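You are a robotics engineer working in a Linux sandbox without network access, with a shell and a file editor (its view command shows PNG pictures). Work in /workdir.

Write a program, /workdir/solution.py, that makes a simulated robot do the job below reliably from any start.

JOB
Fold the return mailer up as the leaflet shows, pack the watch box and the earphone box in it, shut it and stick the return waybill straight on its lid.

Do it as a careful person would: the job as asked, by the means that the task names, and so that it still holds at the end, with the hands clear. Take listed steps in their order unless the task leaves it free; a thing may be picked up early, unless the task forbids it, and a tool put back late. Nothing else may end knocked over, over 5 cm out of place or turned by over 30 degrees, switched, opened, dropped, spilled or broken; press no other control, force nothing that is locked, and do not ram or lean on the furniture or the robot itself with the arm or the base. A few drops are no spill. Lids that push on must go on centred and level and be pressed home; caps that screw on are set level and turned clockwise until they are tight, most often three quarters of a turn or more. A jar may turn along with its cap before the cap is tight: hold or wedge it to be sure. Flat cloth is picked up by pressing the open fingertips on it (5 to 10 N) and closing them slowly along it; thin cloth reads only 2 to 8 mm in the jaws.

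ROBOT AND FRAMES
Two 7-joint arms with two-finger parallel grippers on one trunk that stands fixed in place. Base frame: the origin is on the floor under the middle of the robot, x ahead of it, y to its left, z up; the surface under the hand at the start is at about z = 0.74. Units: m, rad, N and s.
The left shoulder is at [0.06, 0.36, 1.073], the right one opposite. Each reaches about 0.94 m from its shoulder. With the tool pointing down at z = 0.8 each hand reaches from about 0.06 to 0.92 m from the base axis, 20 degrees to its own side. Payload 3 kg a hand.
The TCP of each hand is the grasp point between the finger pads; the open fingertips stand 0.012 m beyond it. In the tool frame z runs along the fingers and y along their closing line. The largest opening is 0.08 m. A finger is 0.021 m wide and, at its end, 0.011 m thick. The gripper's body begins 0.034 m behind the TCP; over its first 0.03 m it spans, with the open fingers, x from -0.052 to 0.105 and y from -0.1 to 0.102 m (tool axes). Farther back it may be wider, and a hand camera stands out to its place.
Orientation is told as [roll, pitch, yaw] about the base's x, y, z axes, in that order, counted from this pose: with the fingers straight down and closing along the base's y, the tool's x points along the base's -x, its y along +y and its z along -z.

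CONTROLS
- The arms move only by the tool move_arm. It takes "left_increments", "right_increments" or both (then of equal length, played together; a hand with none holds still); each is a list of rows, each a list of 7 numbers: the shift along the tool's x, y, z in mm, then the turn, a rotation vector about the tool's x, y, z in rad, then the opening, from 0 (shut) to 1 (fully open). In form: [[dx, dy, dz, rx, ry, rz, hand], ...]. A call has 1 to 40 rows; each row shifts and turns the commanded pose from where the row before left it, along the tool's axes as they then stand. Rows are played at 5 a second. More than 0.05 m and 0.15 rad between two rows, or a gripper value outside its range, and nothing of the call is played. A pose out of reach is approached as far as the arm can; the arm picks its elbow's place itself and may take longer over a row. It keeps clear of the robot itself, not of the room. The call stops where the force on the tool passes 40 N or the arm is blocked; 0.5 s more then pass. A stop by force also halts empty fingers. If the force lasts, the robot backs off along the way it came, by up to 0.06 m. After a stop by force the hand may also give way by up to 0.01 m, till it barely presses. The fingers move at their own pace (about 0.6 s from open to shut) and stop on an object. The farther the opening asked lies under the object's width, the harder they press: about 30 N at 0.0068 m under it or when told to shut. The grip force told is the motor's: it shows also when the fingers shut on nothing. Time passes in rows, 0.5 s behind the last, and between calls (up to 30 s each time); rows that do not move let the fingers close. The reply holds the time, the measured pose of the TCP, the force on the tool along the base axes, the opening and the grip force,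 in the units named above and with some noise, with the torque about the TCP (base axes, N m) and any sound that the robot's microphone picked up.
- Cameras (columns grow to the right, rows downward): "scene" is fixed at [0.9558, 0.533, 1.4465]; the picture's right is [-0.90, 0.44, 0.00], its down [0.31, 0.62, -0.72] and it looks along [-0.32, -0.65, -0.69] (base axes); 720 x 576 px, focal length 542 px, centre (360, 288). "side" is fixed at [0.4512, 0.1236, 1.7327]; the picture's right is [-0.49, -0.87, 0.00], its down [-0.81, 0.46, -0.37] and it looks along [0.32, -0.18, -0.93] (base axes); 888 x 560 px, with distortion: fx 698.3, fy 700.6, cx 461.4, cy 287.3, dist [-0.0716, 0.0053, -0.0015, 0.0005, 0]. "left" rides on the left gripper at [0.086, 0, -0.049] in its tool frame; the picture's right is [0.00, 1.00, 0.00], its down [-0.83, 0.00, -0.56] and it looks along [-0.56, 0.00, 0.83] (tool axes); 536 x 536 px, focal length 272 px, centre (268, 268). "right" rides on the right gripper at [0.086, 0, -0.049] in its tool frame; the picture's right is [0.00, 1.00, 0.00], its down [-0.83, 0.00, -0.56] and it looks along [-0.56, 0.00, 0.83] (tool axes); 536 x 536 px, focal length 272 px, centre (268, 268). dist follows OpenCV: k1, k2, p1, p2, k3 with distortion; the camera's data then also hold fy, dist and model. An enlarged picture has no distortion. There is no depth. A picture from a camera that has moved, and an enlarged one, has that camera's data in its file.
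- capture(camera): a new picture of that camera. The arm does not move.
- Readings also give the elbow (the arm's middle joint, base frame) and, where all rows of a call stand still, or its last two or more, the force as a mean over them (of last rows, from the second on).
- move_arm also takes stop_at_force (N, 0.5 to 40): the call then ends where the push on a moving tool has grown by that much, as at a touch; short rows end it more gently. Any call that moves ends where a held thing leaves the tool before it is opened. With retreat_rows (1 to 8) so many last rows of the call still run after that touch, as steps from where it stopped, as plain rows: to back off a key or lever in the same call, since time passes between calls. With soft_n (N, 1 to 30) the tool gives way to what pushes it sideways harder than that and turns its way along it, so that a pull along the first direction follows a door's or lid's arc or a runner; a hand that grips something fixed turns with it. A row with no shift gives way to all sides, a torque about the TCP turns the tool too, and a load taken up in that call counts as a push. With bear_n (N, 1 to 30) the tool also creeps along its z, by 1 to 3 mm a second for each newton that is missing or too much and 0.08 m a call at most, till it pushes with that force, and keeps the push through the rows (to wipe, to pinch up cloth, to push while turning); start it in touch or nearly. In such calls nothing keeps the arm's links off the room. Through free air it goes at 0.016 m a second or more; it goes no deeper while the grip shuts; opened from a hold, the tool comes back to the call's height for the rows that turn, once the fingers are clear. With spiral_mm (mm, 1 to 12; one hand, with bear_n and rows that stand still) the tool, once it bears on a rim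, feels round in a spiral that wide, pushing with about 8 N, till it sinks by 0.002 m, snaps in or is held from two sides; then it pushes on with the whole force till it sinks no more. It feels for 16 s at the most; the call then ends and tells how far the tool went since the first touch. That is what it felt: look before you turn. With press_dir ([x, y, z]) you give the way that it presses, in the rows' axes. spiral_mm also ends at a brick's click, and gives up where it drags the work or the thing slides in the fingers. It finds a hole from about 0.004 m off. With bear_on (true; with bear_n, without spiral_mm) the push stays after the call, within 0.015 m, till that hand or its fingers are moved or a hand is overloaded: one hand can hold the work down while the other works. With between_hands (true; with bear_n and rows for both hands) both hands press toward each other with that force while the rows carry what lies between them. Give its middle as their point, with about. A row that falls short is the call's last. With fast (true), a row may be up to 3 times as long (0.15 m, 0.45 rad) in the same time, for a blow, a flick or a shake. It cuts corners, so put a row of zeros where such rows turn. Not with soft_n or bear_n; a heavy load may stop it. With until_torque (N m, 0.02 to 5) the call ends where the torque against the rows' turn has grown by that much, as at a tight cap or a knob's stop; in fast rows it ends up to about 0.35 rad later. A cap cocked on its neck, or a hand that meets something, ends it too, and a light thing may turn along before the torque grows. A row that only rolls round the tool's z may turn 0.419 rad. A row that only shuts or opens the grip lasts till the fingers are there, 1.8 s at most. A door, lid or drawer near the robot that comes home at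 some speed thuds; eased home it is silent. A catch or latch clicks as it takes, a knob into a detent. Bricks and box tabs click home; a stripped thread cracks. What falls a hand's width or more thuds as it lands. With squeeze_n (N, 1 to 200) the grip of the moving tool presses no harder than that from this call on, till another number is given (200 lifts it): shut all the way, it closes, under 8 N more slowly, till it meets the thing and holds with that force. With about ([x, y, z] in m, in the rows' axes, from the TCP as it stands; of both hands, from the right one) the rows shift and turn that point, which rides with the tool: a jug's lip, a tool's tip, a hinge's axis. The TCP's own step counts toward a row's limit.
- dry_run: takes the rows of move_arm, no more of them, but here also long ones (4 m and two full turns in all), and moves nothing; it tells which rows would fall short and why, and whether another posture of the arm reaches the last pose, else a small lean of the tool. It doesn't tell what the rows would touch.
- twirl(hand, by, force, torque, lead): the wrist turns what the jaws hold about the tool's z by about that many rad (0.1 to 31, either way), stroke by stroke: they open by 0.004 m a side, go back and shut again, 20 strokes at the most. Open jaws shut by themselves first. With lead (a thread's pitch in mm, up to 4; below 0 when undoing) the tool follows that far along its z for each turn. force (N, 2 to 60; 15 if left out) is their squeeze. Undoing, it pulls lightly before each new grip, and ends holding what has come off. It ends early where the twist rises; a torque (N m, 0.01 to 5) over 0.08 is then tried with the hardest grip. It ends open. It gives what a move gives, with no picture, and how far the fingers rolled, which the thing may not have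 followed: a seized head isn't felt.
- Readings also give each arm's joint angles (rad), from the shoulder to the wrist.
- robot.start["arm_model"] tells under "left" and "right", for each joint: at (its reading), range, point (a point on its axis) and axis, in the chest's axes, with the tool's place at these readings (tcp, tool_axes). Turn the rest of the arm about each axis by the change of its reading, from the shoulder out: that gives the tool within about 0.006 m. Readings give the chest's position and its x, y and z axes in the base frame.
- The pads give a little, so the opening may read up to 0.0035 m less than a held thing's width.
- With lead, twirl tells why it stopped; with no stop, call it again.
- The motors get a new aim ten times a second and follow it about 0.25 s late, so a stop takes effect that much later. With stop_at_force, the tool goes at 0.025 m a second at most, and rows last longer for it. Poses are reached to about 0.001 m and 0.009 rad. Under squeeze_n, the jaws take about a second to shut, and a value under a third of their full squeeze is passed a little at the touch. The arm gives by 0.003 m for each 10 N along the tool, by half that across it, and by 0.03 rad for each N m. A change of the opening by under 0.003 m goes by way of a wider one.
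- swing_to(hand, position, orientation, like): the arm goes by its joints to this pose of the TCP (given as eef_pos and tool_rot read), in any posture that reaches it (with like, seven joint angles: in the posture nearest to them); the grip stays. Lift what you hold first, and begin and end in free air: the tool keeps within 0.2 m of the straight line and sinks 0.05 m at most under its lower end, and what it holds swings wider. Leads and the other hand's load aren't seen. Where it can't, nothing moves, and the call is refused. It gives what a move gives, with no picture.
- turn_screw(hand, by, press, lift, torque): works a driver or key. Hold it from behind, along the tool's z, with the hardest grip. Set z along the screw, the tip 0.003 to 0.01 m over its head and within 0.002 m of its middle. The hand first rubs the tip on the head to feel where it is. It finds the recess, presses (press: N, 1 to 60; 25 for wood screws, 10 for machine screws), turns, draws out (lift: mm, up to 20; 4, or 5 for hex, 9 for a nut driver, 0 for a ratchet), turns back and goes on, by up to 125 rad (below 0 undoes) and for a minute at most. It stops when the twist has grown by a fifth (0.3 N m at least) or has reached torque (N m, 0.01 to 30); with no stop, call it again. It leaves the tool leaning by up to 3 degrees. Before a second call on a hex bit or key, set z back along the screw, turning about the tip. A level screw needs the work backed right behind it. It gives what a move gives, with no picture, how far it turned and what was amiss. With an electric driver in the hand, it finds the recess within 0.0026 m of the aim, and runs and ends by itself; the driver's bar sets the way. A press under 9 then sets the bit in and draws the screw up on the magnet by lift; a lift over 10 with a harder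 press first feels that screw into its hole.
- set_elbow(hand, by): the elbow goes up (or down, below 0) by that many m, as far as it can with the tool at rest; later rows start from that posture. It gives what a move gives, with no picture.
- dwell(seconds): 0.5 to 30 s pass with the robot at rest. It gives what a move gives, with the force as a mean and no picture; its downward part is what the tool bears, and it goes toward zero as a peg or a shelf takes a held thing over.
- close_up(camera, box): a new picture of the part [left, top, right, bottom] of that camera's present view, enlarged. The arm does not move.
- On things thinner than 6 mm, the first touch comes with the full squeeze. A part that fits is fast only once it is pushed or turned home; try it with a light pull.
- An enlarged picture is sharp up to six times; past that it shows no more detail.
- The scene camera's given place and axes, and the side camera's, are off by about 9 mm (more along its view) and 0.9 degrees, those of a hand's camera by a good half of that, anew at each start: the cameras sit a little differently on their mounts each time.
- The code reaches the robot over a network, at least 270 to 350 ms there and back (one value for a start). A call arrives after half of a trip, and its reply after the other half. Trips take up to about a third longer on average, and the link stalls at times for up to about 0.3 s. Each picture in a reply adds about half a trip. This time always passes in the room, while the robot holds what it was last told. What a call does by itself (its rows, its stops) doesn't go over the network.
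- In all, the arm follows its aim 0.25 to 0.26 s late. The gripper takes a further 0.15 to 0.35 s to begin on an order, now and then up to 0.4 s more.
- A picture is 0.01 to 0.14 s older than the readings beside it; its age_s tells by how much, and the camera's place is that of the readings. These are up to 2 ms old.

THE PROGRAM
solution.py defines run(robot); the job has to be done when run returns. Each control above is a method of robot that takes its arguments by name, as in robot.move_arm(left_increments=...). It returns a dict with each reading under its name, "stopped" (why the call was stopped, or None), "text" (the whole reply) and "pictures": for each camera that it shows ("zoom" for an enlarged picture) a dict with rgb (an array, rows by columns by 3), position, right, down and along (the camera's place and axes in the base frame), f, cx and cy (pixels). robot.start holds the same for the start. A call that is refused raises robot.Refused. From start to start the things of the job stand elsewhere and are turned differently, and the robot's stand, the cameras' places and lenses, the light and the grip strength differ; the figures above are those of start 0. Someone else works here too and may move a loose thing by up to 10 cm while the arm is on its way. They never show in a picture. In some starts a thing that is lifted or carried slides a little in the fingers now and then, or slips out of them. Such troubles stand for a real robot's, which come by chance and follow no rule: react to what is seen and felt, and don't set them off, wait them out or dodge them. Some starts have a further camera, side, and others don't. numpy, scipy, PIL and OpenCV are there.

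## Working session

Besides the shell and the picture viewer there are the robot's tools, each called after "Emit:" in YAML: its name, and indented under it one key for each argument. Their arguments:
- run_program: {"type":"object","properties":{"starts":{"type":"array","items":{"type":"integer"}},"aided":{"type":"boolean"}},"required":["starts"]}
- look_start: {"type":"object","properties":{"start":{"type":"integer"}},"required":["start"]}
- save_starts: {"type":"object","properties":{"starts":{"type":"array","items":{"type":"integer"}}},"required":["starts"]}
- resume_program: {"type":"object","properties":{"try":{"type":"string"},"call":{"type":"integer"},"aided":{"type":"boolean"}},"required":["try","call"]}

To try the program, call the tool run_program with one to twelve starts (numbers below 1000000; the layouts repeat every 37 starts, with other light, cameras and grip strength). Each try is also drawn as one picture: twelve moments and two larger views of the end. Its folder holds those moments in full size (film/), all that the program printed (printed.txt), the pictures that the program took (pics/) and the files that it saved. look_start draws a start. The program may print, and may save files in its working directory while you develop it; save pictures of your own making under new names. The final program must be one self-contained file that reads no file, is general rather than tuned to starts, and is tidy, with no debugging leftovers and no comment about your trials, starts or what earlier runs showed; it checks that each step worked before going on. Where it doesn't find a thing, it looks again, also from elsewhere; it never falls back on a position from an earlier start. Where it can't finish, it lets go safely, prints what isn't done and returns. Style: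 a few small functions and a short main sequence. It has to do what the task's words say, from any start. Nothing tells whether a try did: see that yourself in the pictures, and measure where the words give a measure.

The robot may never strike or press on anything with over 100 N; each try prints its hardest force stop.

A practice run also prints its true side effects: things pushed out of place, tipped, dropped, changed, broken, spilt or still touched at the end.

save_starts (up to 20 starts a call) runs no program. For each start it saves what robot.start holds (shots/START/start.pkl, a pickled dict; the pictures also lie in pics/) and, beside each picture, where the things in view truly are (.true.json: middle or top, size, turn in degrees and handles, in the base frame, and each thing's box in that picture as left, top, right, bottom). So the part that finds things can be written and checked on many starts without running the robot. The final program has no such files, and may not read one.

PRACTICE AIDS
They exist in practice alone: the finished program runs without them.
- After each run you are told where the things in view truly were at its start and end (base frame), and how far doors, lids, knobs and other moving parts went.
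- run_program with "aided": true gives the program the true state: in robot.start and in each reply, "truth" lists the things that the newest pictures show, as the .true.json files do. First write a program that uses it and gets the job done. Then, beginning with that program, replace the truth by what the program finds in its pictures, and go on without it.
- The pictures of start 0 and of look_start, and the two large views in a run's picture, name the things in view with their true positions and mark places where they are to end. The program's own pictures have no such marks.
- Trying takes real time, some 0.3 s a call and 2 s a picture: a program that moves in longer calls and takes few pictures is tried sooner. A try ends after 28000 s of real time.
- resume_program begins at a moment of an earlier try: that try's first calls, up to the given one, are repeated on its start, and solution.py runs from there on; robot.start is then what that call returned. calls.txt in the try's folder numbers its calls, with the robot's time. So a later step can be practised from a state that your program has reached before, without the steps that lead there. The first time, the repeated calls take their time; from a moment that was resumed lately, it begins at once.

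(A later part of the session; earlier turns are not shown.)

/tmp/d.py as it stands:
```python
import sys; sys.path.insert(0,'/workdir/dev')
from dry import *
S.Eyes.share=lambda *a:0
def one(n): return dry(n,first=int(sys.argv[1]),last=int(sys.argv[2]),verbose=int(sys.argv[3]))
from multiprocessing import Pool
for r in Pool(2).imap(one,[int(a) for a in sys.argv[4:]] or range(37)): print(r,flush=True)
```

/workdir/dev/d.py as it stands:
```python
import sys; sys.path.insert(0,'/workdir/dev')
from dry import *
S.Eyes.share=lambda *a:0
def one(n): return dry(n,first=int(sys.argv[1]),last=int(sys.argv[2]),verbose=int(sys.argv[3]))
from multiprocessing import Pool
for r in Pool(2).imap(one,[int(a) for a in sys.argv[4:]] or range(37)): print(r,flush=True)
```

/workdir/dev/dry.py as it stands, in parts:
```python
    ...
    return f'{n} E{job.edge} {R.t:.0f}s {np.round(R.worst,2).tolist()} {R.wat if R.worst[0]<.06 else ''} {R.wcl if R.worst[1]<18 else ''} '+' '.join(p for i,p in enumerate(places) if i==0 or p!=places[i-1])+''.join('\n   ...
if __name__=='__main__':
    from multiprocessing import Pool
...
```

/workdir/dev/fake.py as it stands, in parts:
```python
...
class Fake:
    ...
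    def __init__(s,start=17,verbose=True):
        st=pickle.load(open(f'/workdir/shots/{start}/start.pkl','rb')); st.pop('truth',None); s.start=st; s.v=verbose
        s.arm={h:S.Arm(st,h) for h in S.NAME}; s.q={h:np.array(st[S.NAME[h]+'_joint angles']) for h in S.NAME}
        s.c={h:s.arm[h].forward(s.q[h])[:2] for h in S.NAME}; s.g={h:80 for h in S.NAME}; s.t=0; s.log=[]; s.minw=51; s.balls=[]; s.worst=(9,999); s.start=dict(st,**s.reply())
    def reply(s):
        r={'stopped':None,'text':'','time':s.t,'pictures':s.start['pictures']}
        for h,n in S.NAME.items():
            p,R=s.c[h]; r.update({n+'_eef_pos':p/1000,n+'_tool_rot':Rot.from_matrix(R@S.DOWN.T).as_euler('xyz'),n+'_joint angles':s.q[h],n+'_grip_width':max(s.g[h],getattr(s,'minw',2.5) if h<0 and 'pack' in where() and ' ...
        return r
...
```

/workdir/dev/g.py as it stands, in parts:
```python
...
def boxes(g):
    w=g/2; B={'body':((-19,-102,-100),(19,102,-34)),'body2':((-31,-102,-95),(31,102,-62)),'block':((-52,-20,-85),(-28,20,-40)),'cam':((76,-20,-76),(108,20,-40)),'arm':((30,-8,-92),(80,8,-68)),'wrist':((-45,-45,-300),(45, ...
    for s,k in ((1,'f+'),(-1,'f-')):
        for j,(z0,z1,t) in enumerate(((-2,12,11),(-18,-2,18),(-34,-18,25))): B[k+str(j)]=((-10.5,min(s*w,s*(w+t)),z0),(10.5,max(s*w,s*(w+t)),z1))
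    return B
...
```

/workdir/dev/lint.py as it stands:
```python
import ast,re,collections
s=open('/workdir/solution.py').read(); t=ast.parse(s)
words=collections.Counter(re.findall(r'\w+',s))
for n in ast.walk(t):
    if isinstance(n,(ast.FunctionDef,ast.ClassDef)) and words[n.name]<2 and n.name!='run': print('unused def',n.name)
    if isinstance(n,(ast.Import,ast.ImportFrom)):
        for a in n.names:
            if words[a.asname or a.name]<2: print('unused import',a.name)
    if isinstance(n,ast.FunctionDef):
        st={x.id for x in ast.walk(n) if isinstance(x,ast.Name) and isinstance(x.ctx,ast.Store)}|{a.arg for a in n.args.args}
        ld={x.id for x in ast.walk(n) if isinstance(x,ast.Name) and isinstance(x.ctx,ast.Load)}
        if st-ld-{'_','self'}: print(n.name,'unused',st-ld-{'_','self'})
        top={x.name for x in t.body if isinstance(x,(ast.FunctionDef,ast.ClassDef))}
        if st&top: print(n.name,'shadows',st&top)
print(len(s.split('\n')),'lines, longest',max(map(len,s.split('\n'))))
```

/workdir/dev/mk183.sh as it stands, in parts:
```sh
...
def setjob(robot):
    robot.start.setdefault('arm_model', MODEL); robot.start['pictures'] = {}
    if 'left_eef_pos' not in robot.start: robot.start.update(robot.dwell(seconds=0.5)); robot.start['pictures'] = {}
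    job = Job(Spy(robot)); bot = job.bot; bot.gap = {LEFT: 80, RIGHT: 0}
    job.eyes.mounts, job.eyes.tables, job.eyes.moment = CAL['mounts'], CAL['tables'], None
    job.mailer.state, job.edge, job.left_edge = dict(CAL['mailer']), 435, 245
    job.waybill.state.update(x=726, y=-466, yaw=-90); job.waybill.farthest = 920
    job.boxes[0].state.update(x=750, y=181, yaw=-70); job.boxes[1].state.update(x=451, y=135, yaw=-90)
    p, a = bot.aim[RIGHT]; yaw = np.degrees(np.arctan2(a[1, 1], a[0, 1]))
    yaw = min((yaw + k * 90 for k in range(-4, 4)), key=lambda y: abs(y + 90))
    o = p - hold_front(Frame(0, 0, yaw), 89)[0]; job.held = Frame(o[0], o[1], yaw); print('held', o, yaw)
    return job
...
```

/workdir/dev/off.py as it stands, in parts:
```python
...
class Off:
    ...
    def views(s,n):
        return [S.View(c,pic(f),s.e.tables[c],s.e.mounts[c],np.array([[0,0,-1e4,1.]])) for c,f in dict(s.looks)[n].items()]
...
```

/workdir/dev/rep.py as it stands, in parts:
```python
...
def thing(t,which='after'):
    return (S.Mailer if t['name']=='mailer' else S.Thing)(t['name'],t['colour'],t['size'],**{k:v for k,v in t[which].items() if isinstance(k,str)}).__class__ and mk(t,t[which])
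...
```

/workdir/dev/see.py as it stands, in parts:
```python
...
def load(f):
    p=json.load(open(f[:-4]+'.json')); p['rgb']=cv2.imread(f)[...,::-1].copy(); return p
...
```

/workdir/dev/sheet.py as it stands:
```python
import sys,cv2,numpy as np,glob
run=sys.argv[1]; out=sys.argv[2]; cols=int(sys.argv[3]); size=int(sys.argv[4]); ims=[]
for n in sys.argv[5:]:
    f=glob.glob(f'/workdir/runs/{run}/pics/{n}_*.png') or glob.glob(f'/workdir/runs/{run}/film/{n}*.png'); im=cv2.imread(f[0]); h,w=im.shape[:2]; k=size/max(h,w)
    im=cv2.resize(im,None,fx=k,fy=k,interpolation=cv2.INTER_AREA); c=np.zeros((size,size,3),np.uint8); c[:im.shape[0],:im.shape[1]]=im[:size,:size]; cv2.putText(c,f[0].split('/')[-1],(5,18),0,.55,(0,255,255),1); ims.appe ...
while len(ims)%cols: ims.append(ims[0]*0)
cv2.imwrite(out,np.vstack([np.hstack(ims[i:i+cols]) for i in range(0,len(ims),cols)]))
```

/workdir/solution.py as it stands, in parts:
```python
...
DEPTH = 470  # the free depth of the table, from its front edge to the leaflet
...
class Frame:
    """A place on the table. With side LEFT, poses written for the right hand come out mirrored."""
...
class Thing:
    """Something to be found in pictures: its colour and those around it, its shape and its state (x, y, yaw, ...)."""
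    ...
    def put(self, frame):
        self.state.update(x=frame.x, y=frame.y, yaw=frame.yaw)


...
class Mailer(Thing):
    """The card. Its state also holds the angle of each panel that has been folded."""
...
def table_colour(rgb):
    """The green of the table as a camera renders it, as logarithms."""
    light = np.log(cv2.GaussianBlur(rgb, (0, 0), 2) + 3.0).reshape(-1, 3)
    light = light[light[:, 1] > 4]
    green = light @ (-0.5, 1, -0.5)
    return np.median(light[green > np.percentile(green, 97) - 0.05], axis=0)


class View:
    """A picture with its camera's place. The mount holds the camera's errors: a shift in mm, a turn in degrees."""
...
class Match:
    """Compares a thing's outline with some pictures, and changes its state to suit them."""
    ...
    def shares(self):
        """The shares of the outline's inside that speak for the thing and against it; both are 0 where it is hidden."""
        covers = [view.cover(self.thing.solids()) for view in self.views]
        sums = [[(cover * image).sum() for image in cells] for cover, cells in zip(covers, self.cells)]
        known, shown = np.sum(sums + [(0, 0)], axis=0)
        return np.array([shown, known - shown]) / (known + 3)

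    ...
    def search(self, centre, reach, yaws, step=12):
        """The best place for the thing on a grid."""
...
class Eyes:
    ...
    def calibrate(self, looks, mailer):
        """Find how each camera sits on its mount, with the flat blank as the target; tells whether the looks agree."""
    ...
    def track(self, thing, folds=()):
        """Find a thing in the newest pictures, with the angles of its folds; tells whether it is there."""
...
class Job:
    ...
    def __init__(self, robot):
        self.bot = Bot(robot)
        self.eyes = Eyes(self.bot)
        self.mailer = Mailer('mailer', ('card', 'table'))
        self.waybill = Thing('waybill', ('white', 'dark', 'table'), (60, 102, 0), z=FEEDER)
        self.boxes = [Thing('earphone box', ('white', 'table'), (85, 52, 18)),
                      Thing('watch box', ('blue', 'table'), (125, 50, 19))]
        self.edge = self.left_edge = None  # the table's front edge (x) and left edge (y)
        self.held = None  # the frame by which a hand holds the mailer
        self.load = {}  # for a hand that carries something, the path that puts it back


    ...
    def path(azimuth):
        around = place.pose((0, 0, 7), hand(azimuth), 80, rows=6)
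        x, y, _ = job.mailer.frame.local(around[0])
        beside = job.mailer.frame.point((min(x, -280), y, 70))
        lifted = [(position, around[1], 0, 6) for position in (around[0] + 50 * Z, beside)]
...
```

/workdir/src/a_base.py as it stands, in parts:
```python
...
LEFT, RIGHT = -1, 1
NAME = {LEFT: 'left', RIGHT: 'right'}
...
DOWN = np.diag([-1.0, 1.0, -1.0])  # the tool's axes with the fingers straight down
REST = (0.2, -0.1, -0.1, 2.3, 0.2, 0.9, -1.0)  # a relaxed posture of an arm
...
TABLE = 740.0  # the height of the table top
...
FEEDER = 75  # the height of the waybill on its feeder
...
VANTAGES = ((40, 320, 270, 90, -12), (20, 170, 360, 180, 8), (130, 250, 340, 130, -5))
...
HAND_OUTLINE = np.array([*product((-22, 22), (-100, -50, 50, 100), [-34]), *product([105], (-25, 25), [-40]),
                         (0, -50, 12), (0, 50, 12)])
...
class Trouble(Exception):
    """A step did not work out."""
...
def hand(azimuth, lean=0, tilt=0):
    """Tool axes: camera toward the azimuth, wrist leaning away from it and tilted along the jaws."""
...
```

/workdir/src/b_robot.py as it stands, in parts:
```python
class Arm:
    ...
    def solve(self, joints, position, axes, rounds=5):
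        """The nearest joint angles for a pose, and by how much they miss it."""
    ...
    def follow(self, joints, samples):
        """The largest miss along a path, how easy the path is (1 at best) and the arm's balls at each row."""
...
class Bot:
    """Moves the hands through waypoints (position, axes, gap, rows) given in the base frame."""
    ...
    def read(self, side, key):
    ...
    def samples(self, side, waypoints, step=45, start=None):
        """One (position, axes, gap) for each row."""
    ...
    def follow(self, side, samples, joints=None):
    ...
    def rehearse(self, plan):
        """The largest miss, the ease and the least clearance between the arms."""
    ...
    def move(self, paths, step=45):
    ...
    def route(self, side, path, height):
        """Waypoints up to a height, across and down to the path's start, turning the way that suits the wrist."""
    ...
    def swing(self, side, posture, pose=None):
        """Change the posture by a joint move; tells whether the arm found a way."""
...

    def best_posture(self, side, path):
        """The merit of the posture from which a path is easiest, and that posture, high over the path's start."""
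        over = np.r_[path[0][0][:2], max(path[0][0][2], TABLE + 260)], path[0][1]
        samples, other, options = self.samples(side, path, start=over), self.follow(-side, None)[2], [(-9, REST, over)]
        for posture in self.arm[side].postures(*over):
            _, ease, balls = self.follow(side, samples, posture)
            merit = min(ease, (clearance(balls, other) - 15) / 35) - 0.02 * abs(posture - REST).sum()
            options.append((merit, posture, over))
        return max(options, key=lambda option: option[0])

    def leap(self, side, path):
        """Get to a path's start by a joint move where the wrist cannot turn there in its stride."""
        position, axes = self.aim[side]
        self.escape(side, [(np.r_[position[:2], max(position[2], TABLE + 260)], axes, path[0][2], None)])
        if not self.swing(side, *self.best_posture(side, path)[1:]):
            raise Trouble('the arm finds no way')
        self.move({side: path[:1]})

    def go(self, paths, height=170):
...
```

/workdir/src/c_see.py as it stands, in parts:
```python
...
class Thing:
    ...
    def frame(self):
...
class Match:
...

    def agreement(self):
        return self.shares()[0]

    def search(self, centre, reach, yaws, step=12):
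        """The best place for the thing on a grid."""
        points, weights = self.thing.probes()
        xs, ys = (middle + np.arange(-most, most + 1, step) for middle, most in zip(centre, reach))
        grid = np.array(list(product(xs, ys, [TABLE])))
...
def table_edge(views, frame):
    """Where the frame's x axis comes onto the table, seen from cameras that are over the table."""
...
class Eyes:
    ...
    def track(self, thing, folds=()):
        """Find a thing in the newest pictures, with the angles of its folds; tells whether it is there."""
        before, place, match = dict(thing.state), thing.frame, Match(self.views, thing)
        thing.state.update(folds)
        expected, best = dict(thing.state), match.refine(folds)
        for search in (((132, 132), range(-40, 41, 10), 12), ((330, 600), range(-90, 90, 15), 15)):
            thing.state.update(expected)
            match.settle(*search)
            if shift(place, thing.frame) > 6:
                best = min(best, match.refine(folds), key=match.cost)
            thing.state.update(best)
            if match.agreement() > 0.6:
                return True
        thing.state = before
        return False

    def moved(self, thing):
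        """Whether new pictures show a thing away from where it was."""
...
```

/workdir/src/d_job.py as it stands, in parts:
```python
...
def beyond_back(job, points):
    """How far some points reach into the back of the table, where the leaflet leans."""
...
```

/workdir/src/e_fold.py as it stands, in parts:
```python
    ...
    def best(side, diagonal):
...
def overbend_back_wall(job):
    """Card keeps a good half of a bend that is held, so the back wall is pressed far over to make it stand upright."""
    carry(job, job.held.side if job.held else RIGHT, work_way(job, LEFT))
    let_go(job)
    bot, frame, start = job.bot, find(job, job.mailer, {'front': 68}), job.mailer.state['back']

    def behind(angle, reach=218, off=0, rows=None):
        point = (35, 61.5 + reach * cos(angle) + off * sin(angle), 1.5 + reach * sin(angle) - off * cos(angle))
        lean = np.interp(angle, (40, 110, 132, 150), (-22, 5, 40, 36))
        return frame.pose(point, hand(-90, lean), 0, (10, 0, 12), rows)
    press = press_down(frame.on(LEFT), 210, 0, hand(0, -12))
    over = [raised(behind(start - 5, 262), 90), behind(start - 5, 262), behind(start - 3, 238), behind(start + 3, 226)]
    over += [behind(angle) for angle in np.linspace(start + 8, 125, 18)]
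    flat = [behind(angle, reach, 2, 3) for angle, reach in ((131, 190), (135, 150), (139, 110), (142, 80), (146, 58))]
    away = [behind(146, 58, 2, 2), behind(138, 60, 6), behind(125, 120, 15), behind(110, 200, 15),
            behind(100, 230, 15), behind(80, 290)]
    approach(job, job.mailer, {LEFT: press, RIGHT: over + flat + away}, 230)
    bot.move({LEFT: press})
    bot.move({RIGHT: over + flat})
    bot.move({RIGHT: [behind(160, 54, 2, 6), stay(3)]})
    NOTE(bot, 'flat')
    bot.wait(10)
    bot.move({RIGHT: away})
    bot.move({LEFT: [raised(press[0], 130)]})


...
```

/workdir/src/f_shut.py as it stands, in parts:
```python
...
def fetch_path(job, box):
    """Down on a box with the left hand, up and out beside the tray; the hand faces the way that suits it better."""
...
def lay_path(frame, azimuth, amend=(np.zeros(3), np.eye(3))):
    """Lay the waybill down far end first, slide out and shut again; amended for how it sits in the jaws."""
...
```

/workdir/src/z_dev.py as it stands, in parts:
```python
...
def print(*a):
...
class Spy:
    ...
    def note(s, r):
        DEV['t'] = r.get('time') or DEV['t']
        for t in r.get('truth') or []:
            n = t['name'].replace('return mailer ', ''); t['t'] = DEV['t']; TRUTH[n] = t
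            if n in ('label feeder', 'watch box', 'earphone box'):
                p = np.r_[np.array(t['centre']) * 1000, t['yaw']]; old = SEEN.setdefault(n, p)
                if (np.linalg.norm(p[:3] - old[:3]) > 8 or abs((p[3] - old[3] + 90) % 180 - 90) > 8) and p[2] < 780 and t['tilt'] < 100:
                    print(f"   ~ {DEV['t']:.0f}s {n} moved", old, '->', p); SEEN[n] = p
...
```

View /workdir/runs/084_start224/pics/418_left.png

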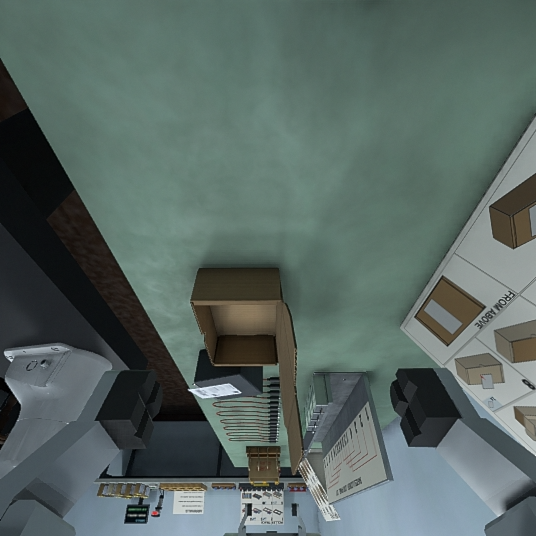

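```bash
cd /workdir; cat > /tmp/tr.py <<'E'
import sys,pickle,json,glob,os; sys.path.insert(0,'/workdir')
import numpy as np, cv2, solution as S
from solution import *
def pic(run,n):
    f=glob.glob(f'/workdir/runs/084_start{run}/pics/{n:03d}_*.png')
    out={}
    for g in f:
        j=json.load(open(g[:-4]+'.json')); j['rgb']=cv2.imread(g)[...,::-1].copy(); out[os.path.basename(g)[4:-4]]=j
    return out
class E(Eyes):
    def __init__(s,run):
        s.run=run; p=pic(run,0); s.tables={c:table_colour(v['rgb']) for c,v in p.items()}; s.mounts={c:np.zeros(6) for c in p}
        s.views=[View(c,v,s.tables[c],s.mounts[c],np.zeros((0,4))) for c,v in p.items()]
    def at(s,n):
        s.views=[View(c,v,s.tables[c],s.mounts[c],np.zeros((0,4))) for k in range(n,n+4) for c,v in pic(s.run,k).items()]; return s.views
def st(t): return {k:round(float(v)) for k,v in t.state.items()}
def cal(e,x,y,yaw):
    m=Mailer('mailer',('card','table')); m.put(Frame(x,y,yaw)); looks=[e.at(3),e.at(9)]; e.track(m); print('cal',e.calibrate(looks,m),st(m)); return m,looks
if __name__=='__main__':
  if sys.argv[1]=='224':
    e=E(224); m,looks=cal(e,473,23,-97)
    b=Thing('earphone box',('white','table'),(85,52,18)); b.farthest=285+DEPTH+12
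    b.state.update(Match(sum(looks,[]),b).search((640,23),(320,560),np.arange(-180,0,15))); print('survey',st(b)); print(e.track(b),st(b))
    for n in (416,422):
        e.at(n); b.put(Frame(608,309,-155))
        print([(v.camera,Match([v],b).shares().round(2).tolist()) for v in e.views if Match([v],b).views], Match(e.views,b).shares())
        print(n,e.track(b),st(b),Match(e.views,b).shares())
  else:
    e=E(229); m,looks=cal(e,508,-102,-126)
    for n in (131,138,151,156):
        e.at(n); m.state={'x':539,'y':-80,'yaw':-90,'front':68,'back':32}
        print(n,[np.round(v.position).tolist() for v in e.views[1:3]],e.track(m,{'back':80,'lid':0}),st(m),Match(e.views,m).shares().round(2),flush=True)
E
(timeout 100 python3 /tmp/tr.py 224 > /tmp/a.txt 2>&1 &) ; timeout 100 python3 /tmp/tr.py 229 2>&1 | tail; sleep 1; cat /tmp/a.txt | tail; python3 dev/sheet.py 084_start229 /tmp/s.png 4 400 122 123 124 125 131 132 133 134 138 139 140 141; sed -n 105,122p runs/084_start229/calls.txt | tr '\n' ';'
```

```text
cal True {'x': 508, 'y': -103, 'yaw': -126}
131 [[585.0, -484.0, 1039.0], [584.0, 344.0, 1040.0]] True {'x': 547, 'y': -67, 'yaw': -90, 'front': 67, 'back': 31, 'lid': -1} [0.97 0.03]
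138 [[751.0, -104.0, 969.0], [545.0, 228.0, 824.0]] True {'x': 546, 'y': -67, 'yaw': -90, 'front': 73, 'back': 32, 'lid': -3} [0.98 0.02]
151 [[583.0, -482.0, 1038.0], [585.0, 346.0, 1039.0]] True {'x': 507, 'y': -56, 'yaw': -101, 'front': 68, 'back': 56, 'lid': 7} [0.97 0.03]
156 [[546.0, -471.0, 1038.0], [546.0, 358.0, 1039.0]] True {'x': 508, 'y': -56, 'yaw': -101, 'front': 67, 'back': 56, 'lid': 7} [0.97 0.03]
cal True {'x': 473, 'y': 23, 'yaw': -97}
survey {'x': 608, 'y': 303, 'yaw': -165}
True {'x': 609, 'y': 309, 'yaw': -156}
[('scene', [0.92, 0.0]), ('right', [0.41, 0.27]), ('left', [0.0, 0.0]), ('side', [0.91, 0.05])] [0.9201205  0.05192894]
416 True {'x': 688, 'y': 337, 'yaw': -171} [0.89385904 0.08589386]
[('scene', [0.92, 0.0]), ('right', [0.49, 0.24]), ('left', [0.0, 0.0]), ('side', [0.91, 0.05])] [0.91772519 0.05494033]
422 True {'x': 687, 'y': 333, 'yaw': -173} [0.88828895 0.09179563]
105 264.3 s move_arm;106 267.0 s move_arm;107 270.4 s move_arm;108 274.2 s swing_to;109 274.5 s capture;110 275.2 s capture;111 275.9 s capture;112 276.5 s capture;113 282.2 s move_arm;114 284.6 s swing_to;115 286.2 s swing_to;116 286.6 s capture;117 287.5 s capture;118 288.1 s capture;119 288.8 s capture;120 293.8 s move_arm;121 302.8 s move_arm;122 305.5 s move_arm;
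```

View /tmp/s.png

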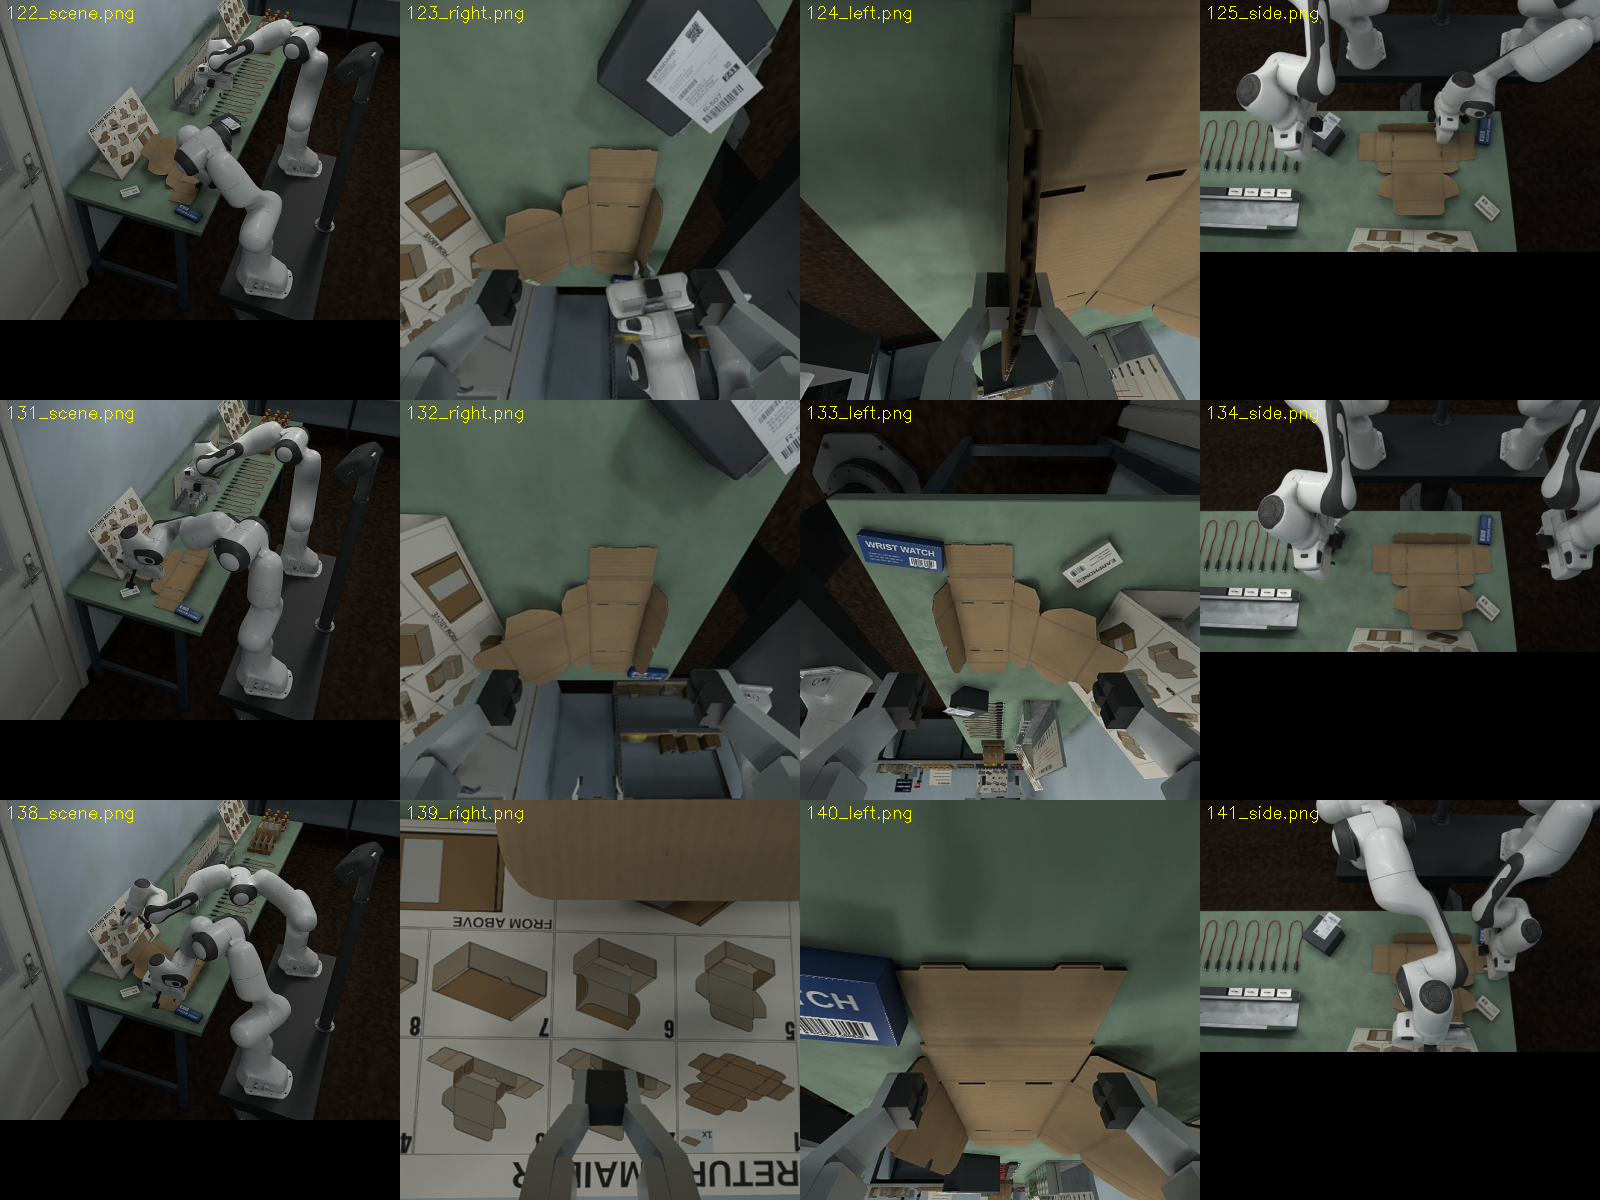

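```bash
cd /workdir; cat > /tmp/tr2.py <<'E'
import sys; sys.path.insert(0,'/tmp')
from tr import *
def bot_at(lay,poses):
    s=dict(pickle.load(open(f'/workdir/shots/{lay}/start.pkl','rb')))
    class R: start=s
    bot=Bot(R); bot.last=dict(s)
    for side,(p,a,g) in poses.items():
        q=bot.arm[side].solve(np.array(REST),p,a,60)[0]; n=NAME[side]
        bot.last[n+'_joint angles']=q; bot.last[n+'_eef_pos']=p/1000; bot.last[n+'_tool_rot']=Rotation.from_matrix(a@DOWN).as_euler('xyz'); bot.aim[side]=(p,a); bot.gap[side]=g
    return bot
def parkposes(x,y,v=VANTAGES[0]):
    ahead,out,height,az,lean=v
    return {s:(np.array([np.clip(x+ahead,520,640),y-s*out,TABLE+height]),hand(-s*az,lean),80) for s in NAME}
def at(e,n,bot):
    balls=np.vstack([bot.follow(s,None)[2][0] for s in NAME])
    e.views=[View(c,v,e.tables[c],e.mounts[c],balls) for k in range(n,n+4) for c,v in pic(e.run,k).items()]
if sys.argv[1]=='224':
    e=E(224); m,looks=cal(e,473,23,-97); bot=bot_at(2,parkposes(471,-138))
    b=Thing('earphone box',('white','table'),(85,52,18)); b.farthest=285+DEPTH+12
    at(e,416,bot); b.put(Frame(608,309,-155))
    print([(v.camera,Match([v],b).shares().round(2).tolist()) for v in e.views if Match([v],b).views], Match(e.views,b).shares())
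    for n in (416,422,428):
        at(e,n,bot); print(n,e.track(b),st(b),Match(e.views,b).shares(),[(v.camera,Match([v],b).shares().round(2).tolist()) for v in e.views if Match([v],b).views],flush=True)
    class J: pass
    j=J(); j.bot=bot; j.mailer=m; m.put(Frame(471,-138,-90)); j.boxes=[b,Thing('w',0,(125,50,19))]; j.boxes[1].put(Frame(385,329,9)); j.edge=285; j.left_edge=400
    j.waybill=Thing('l',0,(60,102,0),z=FEEDER); j.waybill.put(Frame(398,-351,-68)); S.find=lambda job,t,f=():t.frame
    for pl in (b.frame,Frame(608,309,-155)):
        b.put(pl); p=fetch_path(j,b); r=bot.route(LEFT,p,270); mq=bot.best_posture(LEFT,p)
        print('route',np.round(bot.rehearse({LEFT:bot.samples(LEFT,r)}),2),'full',np.round(bot.follow(LEFT,bot.samples(LEFT,r+p[1:]))[:2],2),'best',round(mq[0],2),np.round(mq[1],2),'back',beyond_back(j,p[1][0]+HAND_OUTLINE@p[1][1].T))
elif sys.argv[1]=='229':
    e=E(229); m,looks=cal(e,508,-102,-126)
    ns=sorted(int(os.path.basename(f)[:3]) for f in glob.glob('/workdir/runs/084_start229/pics/*_scene.png')); m.state={'x':508,'y':-56,'yaw':-101,'front':68,'back':56,'lid':7}
    for n in [n for n in ns if n>156]:
        e.at(n); print(n,[np.round(v.position).tolist() for v in e.views[1:3]],e.track(m,{'front':68}),st(m),flush=True)
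E
(timeout 100 python3 /tmp/tr2.py 224 > /tmp/a.txt 2>&1 &) ; timeout 60 python3 /tmp/tr2.py 229 2>&1 | tail -16; cat /tmp/a.txt | tail; python3 dev/sheet.py 084_start224 /tmp/s.png 2 700 416 419
```

```text
cal True {'x': 508, 'y': -103, 'yaw': -126}
166 [[362.0, -207.0, 862.0], [546.0, 358.0, 1039.0]] True {'x': 507, 'y': -56, 'yaw': -102, 'front': 64, 'back': 55, 'lid': 7}
176 [[585.0, -484.0, 1040.0], [585.0, 346.0, 1038.0]] True {'x': 548, 'y': -70, 'yaw': -90, 'front': 69, 'back': 52, 'lid': 8}
181 [[700.0, -106.0, 1050.0], [545.0, 228.0, 823.0]] True {'x': 549, 'y': -69, 'yaw': -89, 'front': 67, 'back': 54, 'lid': 4}
191 [[583.0, -488.0, 1035.0], [588.0, 343.0, 1039.0]] True {'x': 540, 'y': -80, 'yaw': -91, 'front': 65, 'back': 83, 'lid': 6}
196 [[583.0, -120.0, 1128.0], [539.0, 216.0, 821.0]] True {'x': 538, 'y': -80, 'yaw': -91, 'front': 67, 'back': 80, 'lid': 9}
206 [[576.0, -496.0, 1036.0], [576.0, 332.0, 1038.0]] True {'x': 536, 'y': -91, 'yaw': -92, 'front': 65, 'back': 85, 'lid': 8}
216 [[399.0, -266.0, 860.0], [576.0, 332.0, 1038.0]] True {'x': 538, 'y': -90, 'yaw': -91, 'front': 64, 'back': 86, 'lid': 7}
225 [[585.0, -484.0, 1040.0], [576.0, 332.0, 1038.0]] True {'x': 548, 'y': -70, 'yaw': -89, 'front': 68, 'back': 77, 'lid': 12}
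234 [[608.0, -105.0, 1126.0], [542.0, 226.0, 823.0]] True {'x': 547, 'y': -69, 'yaw': -89, 'front': 72, 'back': 78, 'lid': 9}
cal True {'x': 473, 'y': 23, 'yaw': -97}
[('scene', [0.0, 0.0]), ('right', [0.41, 0.27]), ('left', [0.0, 0.0]), ('side', [0.21, 0.29])] [0.40779864 0.34452334]
416 True {'x': 395, 'y': -299, 'yaw': -156} [0.85267134 0.13933389] [('scene', [0.98, 0.0]), ('right', [0.97, 0.0]), ('left', [0.0, 0.72]), ('side', [0.07, 0.87])]
422 True {'x': 394, 'y': -300, 'yaw': -155} [0.85075242 0.14131012] [('scene', [0.98, 0.0]), ('right', [0.97, 0.0]), ('left', [0.0, 0.72]), ('side', [0.07, 0.87])]
428 True {'x': 394, 'y': -300, 'yaw': -158} [0.85102969 0.14100836] [('scene', [0.98, 0.0]), ('right', [0.97, 0.0]), ('left', [0.0, 0.73]), ('side', [0.07, 0.88])]
route [  0.16  -0.2  -24.47] full [ 0.23 -0.35] best -0.44 [ 0.85  0.71  0.37  1.25 -0.26  1.23 -1.52] back -272.288724327769
route [2.9000e-01 1.0000e+00 4.3343e+02] full [0.29 0.43] best 0.91 [-0.82  0.15  0.93  2.15 -0.15  0.91  0.64] back -100.69940251112371
```

View /tmp/s.png

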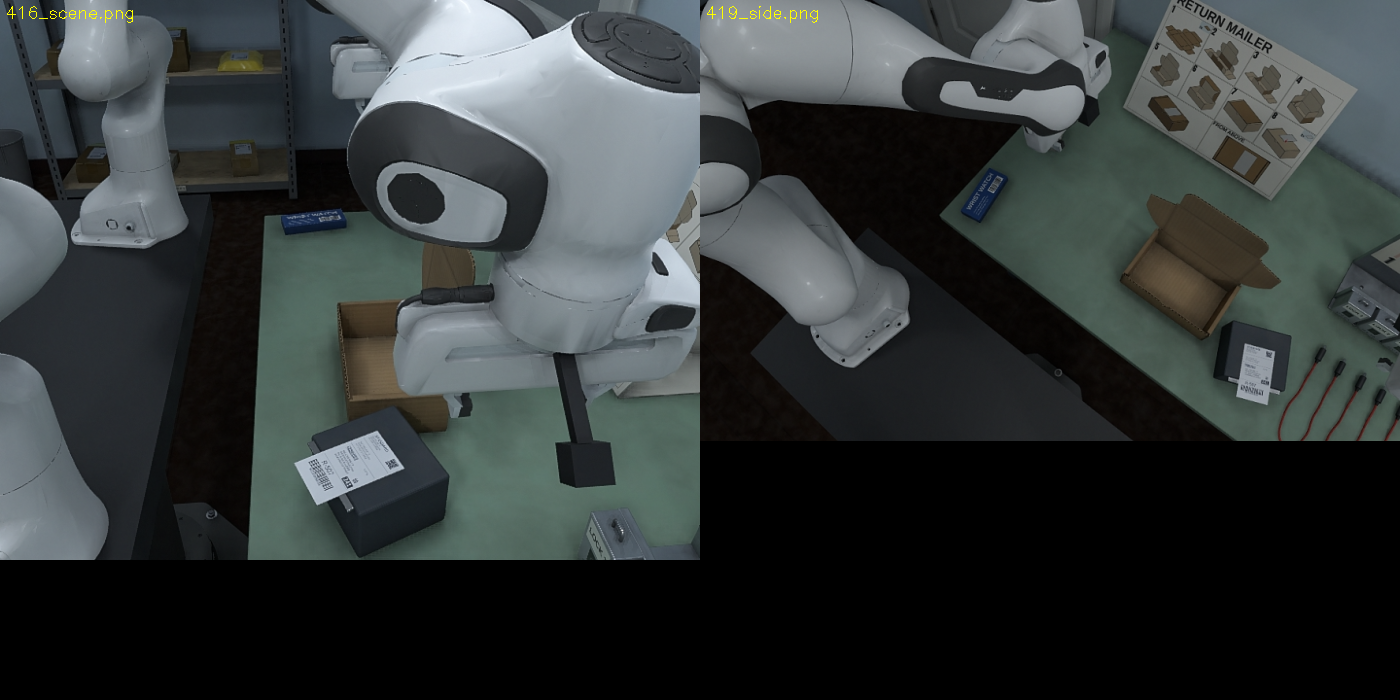

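```bash
cd /workdir; python3 - <<'E'
def sub(f,a,b):
    s=open(f).read(); assert s.count(a)==1,(f,a,s.count(a)); open(f,'w').write(s.replace(a,b))
sub('src/c_see.py','''    def agreement(self):
        return self.shares()[0]
''','''    def agreement(self):
        return self.shares()[0]

    def dissent(self):
        """The largest share that speaks against the thing in any one picture."""
        return max(Match([view], self.thing).shares()[1] for view in self.views)
''')
sub('src/c_see.py','''        for search in (((132, 132), range(-40, 41, 10), 12), ((330, 600), range(-90, 90, 15), 15)):
''','''        near, far = ((132, 132), range(-40, 41, 10), 12), ((330, 600), range(-90, 90, 15), 15)
        for search in (near, far):
''')
sub('src/c_see.py','''            if match.agreement() > 0.6:
                return True
        thing.state = before''','''            if match.agreement() > 0.6 and (search is near or match.dissent() < 0.6):
                return True
        thing.state = before''')
sub('src/e_fold.py','''{'front': 68}), job.mailer.state['back']
''','''{'front': 68}), job.mailer.state['back']
    if start > 72:
        return
''')
sub('src/b_robot.py','''    def best_posture(self, side, path):
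        """The merit of the posture from which a path is easiest, and that posture, high over the path's start."""
''','''    def ranked_postures(self, side, path):
        """(merit, posture, pose) high over a path's start, first the one from which the path is easiest."""
''')
sub('src/b_robot.py','''        return max(options, key=lambda option: option[0])

    def leap''','''        return sorted(options, key=lambda option: -option[0])

    def merit(self, side, path):
        """How easy a path is from the posture that suits it best."""
        return self.ranked_postures(side, path)[0][0]

    def leap''')
sub('src/b_robot.py','''        if not self.swing(side, *self.best_posture(side, path)[1:]):
            raise Trouble('the arm finds no way')
        self.move({side: path[:1]})
''','''        best, *others = self.ranked_postures(side, path)
        for _, posture, over in [best] + [option for option in others if option[0] > 0]:
            if not self.last['stopped'] and self.swing(side, posture, over):
                return self.move({side: path[:1]})
        raise Trouble('the arm finds no way')
''')
import re,glob
for f in glob.glob('src/*.py'):
    s=open(f).read()
    for m in re.finditer(r'.*best_posture.*\n.*',s): print(f,m[0])
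E
grep -n "best_posture" dev/*.py | head
```

```text
src/f_shut.py         return awkwardness(job, LEFT, path[1]) / 100 - job.bot.best_posture(LEFT, path)[0]
    place = find(job, box)
src/f_shut.py     azimuth = max((0, 180), key=lambda way: min(bot.best_posture(RIGHT, path)[0]
                                                for path in (peel_path(label, way), lay_path(frame, way))))
dev/d_shut_054.py:112:        azimuth = max((0, 180), key=lambda azimuth: min(bot.best_posture(side, path)[0] for path in (peel_path(label, azimuth), lay_path(frame, azimuth))))
```

```bash
cd /workdir; sed -i 's/    def merit(self, side, path):/    def best_merit(self, side, path):/' src/b_robot.py; sed -i 's/best_posture(LEFT, path)\[0\]/best_merit(LEFT, path)/; s/best_posture(RIGHT, path)\[0\]/best_merit(RIGHT, path)/' src/f_shut.py
./mk >/dev/null; timeout 150 python3 dev/d.py 1 99 0 24 20 2>&1 | tail; ./mk final=1; python3 dev/lint.py; diff bak/final_084.py solution.py
```

```text
24 E435 1091s [0.24, 28.36]   (525,20) s+<35-+15><35++15> (525,20) (545,160) (505,20) (505,-10)
20 E335 1076s [0.07, 22.7]   (425,50) s+<35++15><35++15> (425,50) (495,50) (525,50) (545,160)[37, -7, 55] (505,-10)
     creasing the back wall: earphone box -5 corner [610. 246. 757.   5.]
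1564 lines, longest 120
373,374c373,374
<     def best_posture(self, side, path):
<         """The merit of the posture from which a path is easiest, and that posture, high over the path's start."""
---
>     def ranked_postures(self, side, path):
>         """(merit, posture, pose) high over a path's start, first the one from which the path is easiest."""
381c381,385
<         return max(options, key=lambda option: option[0])
---
>         return sorted(options, key=lambda option: -option[0])
> 
>     def best_merit(self, side, path):
>         """How easy a path is from the posture that suits it best."""
>         return self.ranked_postures(side, path)[0][0]
387,389c391,395
<         if not self.swing(side, *self.best_posture(side, path)[1:]):
<             raise Trouble('the arm finds no way')
<         self.move({side: path[:1]})
---
>         best, *others = self.ranked_postures(side, path)
>         for _, posture, over in [best] + [option for option in others if option[0] > 0]:
>             if not self.last['stopped'] and self.swing(side, posture, over):
>                 return self.move({side: path[:1]})
>         raise Trouble('the arm finds no way')
638a645,648
>     def dissent(self):
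>         """The largest share that speaks against the thing in any one picture."""
>         return max(Match([view], self.thing).shares()[1] for view in self.views)
> 
740c750,751
<         for search in (((132, 132), range(-40, 41, 10), 12), ((330, 600), range(-90, 90, 15), 15)):
---
>         near, far = ((132, 132), range(-40, 41, 10), 12), ((330, 600), range(-90, 90, 15), 15)
>         for search in (near, far):
746c757
<             if match.agreement() > 0.6:
---
>             if match.agreement() > 0.6 and (search is near or match.dissent() < 0.6):
1073a1085,1086
>     if start > 72:
>         return
1260c1273
<         return awkwardness(job, LEFT, path[1]) / 100 - job.bot.best_posture(LEFT, path)[0]
---
>         return awkwardness(job, LEFT, path[1]) / 100 - job.bot.best_merit(LEFT, path)
1442c1455
<     azimuth = max((0, 180), key=lambda way: min(bot.best_posture(RIGHT, path)[0]
---
>     azimuth = max((0, 180), key=lambda way: min(bot.best_merit(RIGHT, path)
```

```bash
cd /workdir; cat > /tmp/tr3.py <<'E'
import sys; sys.argv=['x','none']; sys.path.insert(0,'/tmp')
from tr2 import *
e=E(224); m,looks=cal(e,473,23,-97); bot=bot_at(2,parkposes(471,-138))
b=Thing('earphone box',('white','table'),(85,52,18)); b.farthest=285+DEPTH+12; b.put(Frame(608,309,-155))
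for n in (416,422):
    at(e,n,bot); print('hidden box',n,e.track(b),st(b),flush=True)
at(e,3,bot_at(2,parkposes(473,23,VANTAGES[1]))); print('second vantage',e.track(b),st(b))
for name,col,size,kw,true,wrong in (('earphone box',('white','table'),(85,52,18),{},(608,309,-155),(520,-260,-155)),('watch box',('blue','table'),(125,50,19),{},(385,329,9),(600,-150,9)),('waybill',('white','dark','table'),(60,102,0),{'z':FEEDER},(398,-351,-68),(560,-150,-68))):
    t=Thing(name,col,size,**kw); t.farthest=b.farthest; t.put(Frame(*wrong)); at(e,9,bot_at(2,parkposes(473,23)))
    print('wide search',name,e.track(t),st(t),'true',true,flush=True)
# leap with refused swings
bot=bot_at(20,parkposes(518,1)); path=lay_path(Frame(518,1,-89),180); bot.last['stopped']=None
for refused,stop in ((0,0),(3,0),(99,0),(99,1)):
    n=[0]; moved=[]; bot.last['stopped']=None
    def swing(side,q,over):
        n[0]+=1
        if stop: bot.last['stopped']='force'
        return n[0]>refused
    bot.swing=swing; bot.escape=lambda *a:0; bot.move=lambda p:moved.append(1)
    try: bot.leap(RIGHT,path); r='ok'
    except Trouble as t: r=str(t)
    print('leap',refused,stop,'swings',n[0],'moved',len(moved),r)
E
timeout 150 python3 /tmp/tr3.py 2>&1 | tail -14; python3 dev/packed.py 084 222 227 231 237 246 249 252 242
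```

```text
cal True {'x': 473, 'y': 23, 'yaw': -97}
hidden box 416 False {'x': 608, 'y': 309, 'yaw': -155}
hidden box 422 False {'x': 608, 'y': 309, 'yaw': -155}
second vantage True {'x': 610, 'y': 311, 'yaw': -154}
wide search earphone box True {'x': 378, 'y': -338, 'yaw': -160} true (608, 309, -155)
wide search watch box True {'x': 384, 'y': 330, 'yaw': 9} true (385, 329, 9)
wide search waybill True {'z': 75, 'x': 396, 'y': -351, 'yaw': -69} true (398, -351, -68)
leap 0 0 swings 1 moved 1 ok
leap 3 0 swings 4 moved 1 ok
leap 99 0 swings 18 moved 0 the arm finds no way
leap 99 1 swings 1 moved 0 the arm finds no way
```

View /tmp/s.png

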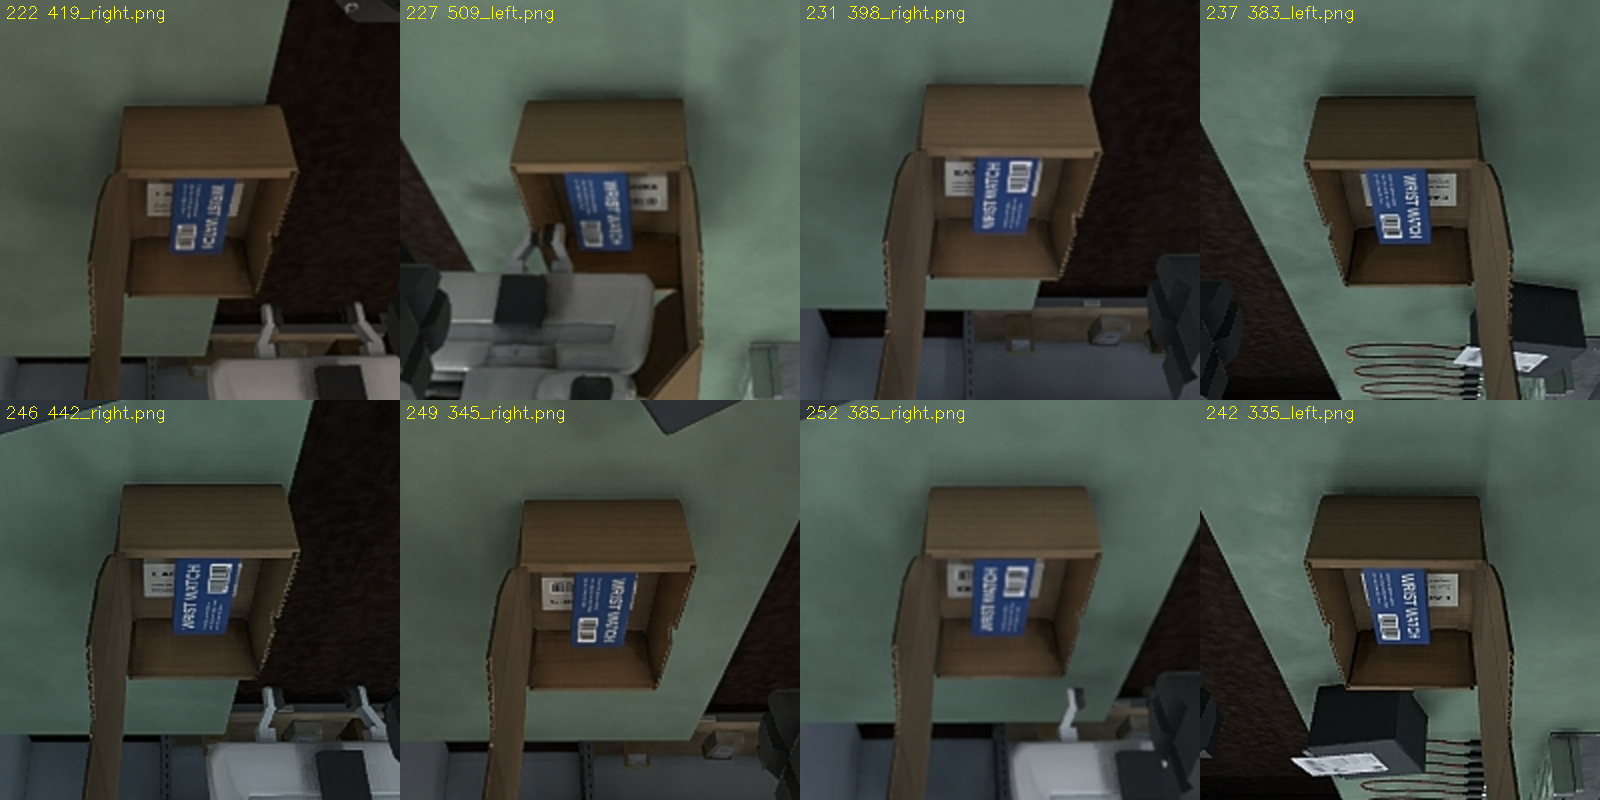

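```bash
cd /workdir; cat > /tmp/tr4.py <<'E'
import sys; sys.argv=['x','none']; sys.path.insert(0,'/tmp')
from tr2 import *
from multiprocessing import Pool
D={222:((680,-89,127),(858,243,-158),(600,167,156),(745,-408,-79),418,(528,-120)),231:((570,-94,-114),(805,52,159),(533,163,2),(674,-464,-53),397,(505,-108)),
237:((480,16,-106),(705,181,102),(405,319,-52),(607,-296,-107),381,(507,-11)),246:((577,38,-70),(734,340,-106),(590,356,2),(579,-307,-71),441,(502,-8)),
249:((437,-61,-91),(721,178,-1),(523,268,73),(441,-419,-56),344,(500,-88)),252:((452,-113,-69),(669,168,-124),(490,206,11),(599,-420,-66),384,(506,-109))}
def one(run):
    ml,ear,wat,lab,n,tray=D[run]; e=E(run); out=[]
    ns=sorted(int(os.path.basename(f)[:3]) for f in glob.glob(f'/workdir/runs/084_start{run}/pics/*_scene.png')); k=len(e.mounts)
    def load(n,bot):
        balls=np.vstack([bot.follow(s,None)[2][0] for s in NAME])
        e.views=[View(c,v,e.tables[c],e.mounts[c],balls) for i in range(n,n+k) for c,v in pic(run,i).items()]; return e.views
    b1,b0=bot_at(run%37,parkposes(*ml[:2],VANTAGES[1])),bot_at(run%37,parkposes(*ml[:2]))
    m=Mailer('mailer',('card','table')); m.put(Frame(*ml)); looks=[load(ns[1],b1),load(ns[2],b0)]; e.track(m); e.calibrate(looks,m)
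    far=table_edge(e.views and [v for v in e.views if v.camera in('left','right')],Frame(700,m.frame.y-100,0))[0]+DEPTH+12
    for name,col,size,kw,true,d in (('ear',('white','table'),(85,52,18),{},ear,(-180,160)),('watch',('blue','table'),(125,50,19),{},wat,(100,-250)),('label',('white','dark','table'),(60,102,0),{'z':FEEDER},lab,(-60,220))):
        t=Thing(name,col,size,**kw); t.farthest=far; t.put(Frame(true[0]+d[0],true[1]+d[1],true[2])); ok=e.track(t)
        out.append(f'{name} {ok} err {np.hypot(t.frame.x-true[0],t.frame.y-true[1]):.0f} dis {Match(e.views,t).dissent():.2f}')
    load(max(x for x in ns if x<=n),bot_at(run%37,parkposes(*tray)))
    t=Thing('ear',('white','table'),(85,52,18)); t.farthest=far; t.put(Frame(*ear)); ok=e.track(t); out.append(f'GONE {ok} {st(t)} label {lab}')
    return run,k,out
for r in Pool(2).imap(one,D): print(r,flush=True)
E
timeout 170 python3 /tmp/tr4.py 2>&1 | tail -14
```

```text
(222, 4, ['ear False err 241 dis 0.00', 'watch False err 269 dis 0.00', 'label True err 2 dis 0.04', "GONE True {'x': 781, 'y': -380, 'yaw': -174} label (745, -408, -79)"])
(231, 4, ['ear True err 289 dis 0.42', 'watch False err 269 dis 0.00', 'label True err 2 dis 0.17', "GONE True {'x': 691, 'y': -460, 'yaw': 119} label (674, -464, -53)"])
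(237, 4, ['ear True err 317 dis 0.42', 'watch False err 269 dis 0.00', 'label True err 2 dis 0.09', "GONE True {'x': 644, 'y': -266, 'yaw': -5} label (607, -296, -107)"])
(246, 4, ['ear True err 1 dis 0.21', 'watch False err 269 dis 0.00', 'label True err 3 dis 0.07', "GONE False {'x': 734, 'y': 340, 'yaw': -106} label (579, -307, -71)"])
(249, 4, ['ear True err 221 dis 0.35', 'watch True err 2 dis 0.08', 'label True err 1 dis 0.10', "GONE True {'x': 438, 'y': -392, 'yaw': -111} label (441, -419, -56)"])
(252, 4, ['ear True err 166 dis 0.38', 'watch False err 269 dis 0.00', 'label True err 0 dis 0.09', "GONE True {'x': 475, 'y': 29, 'yaw': -69} label (599, -420, -66)"])
```

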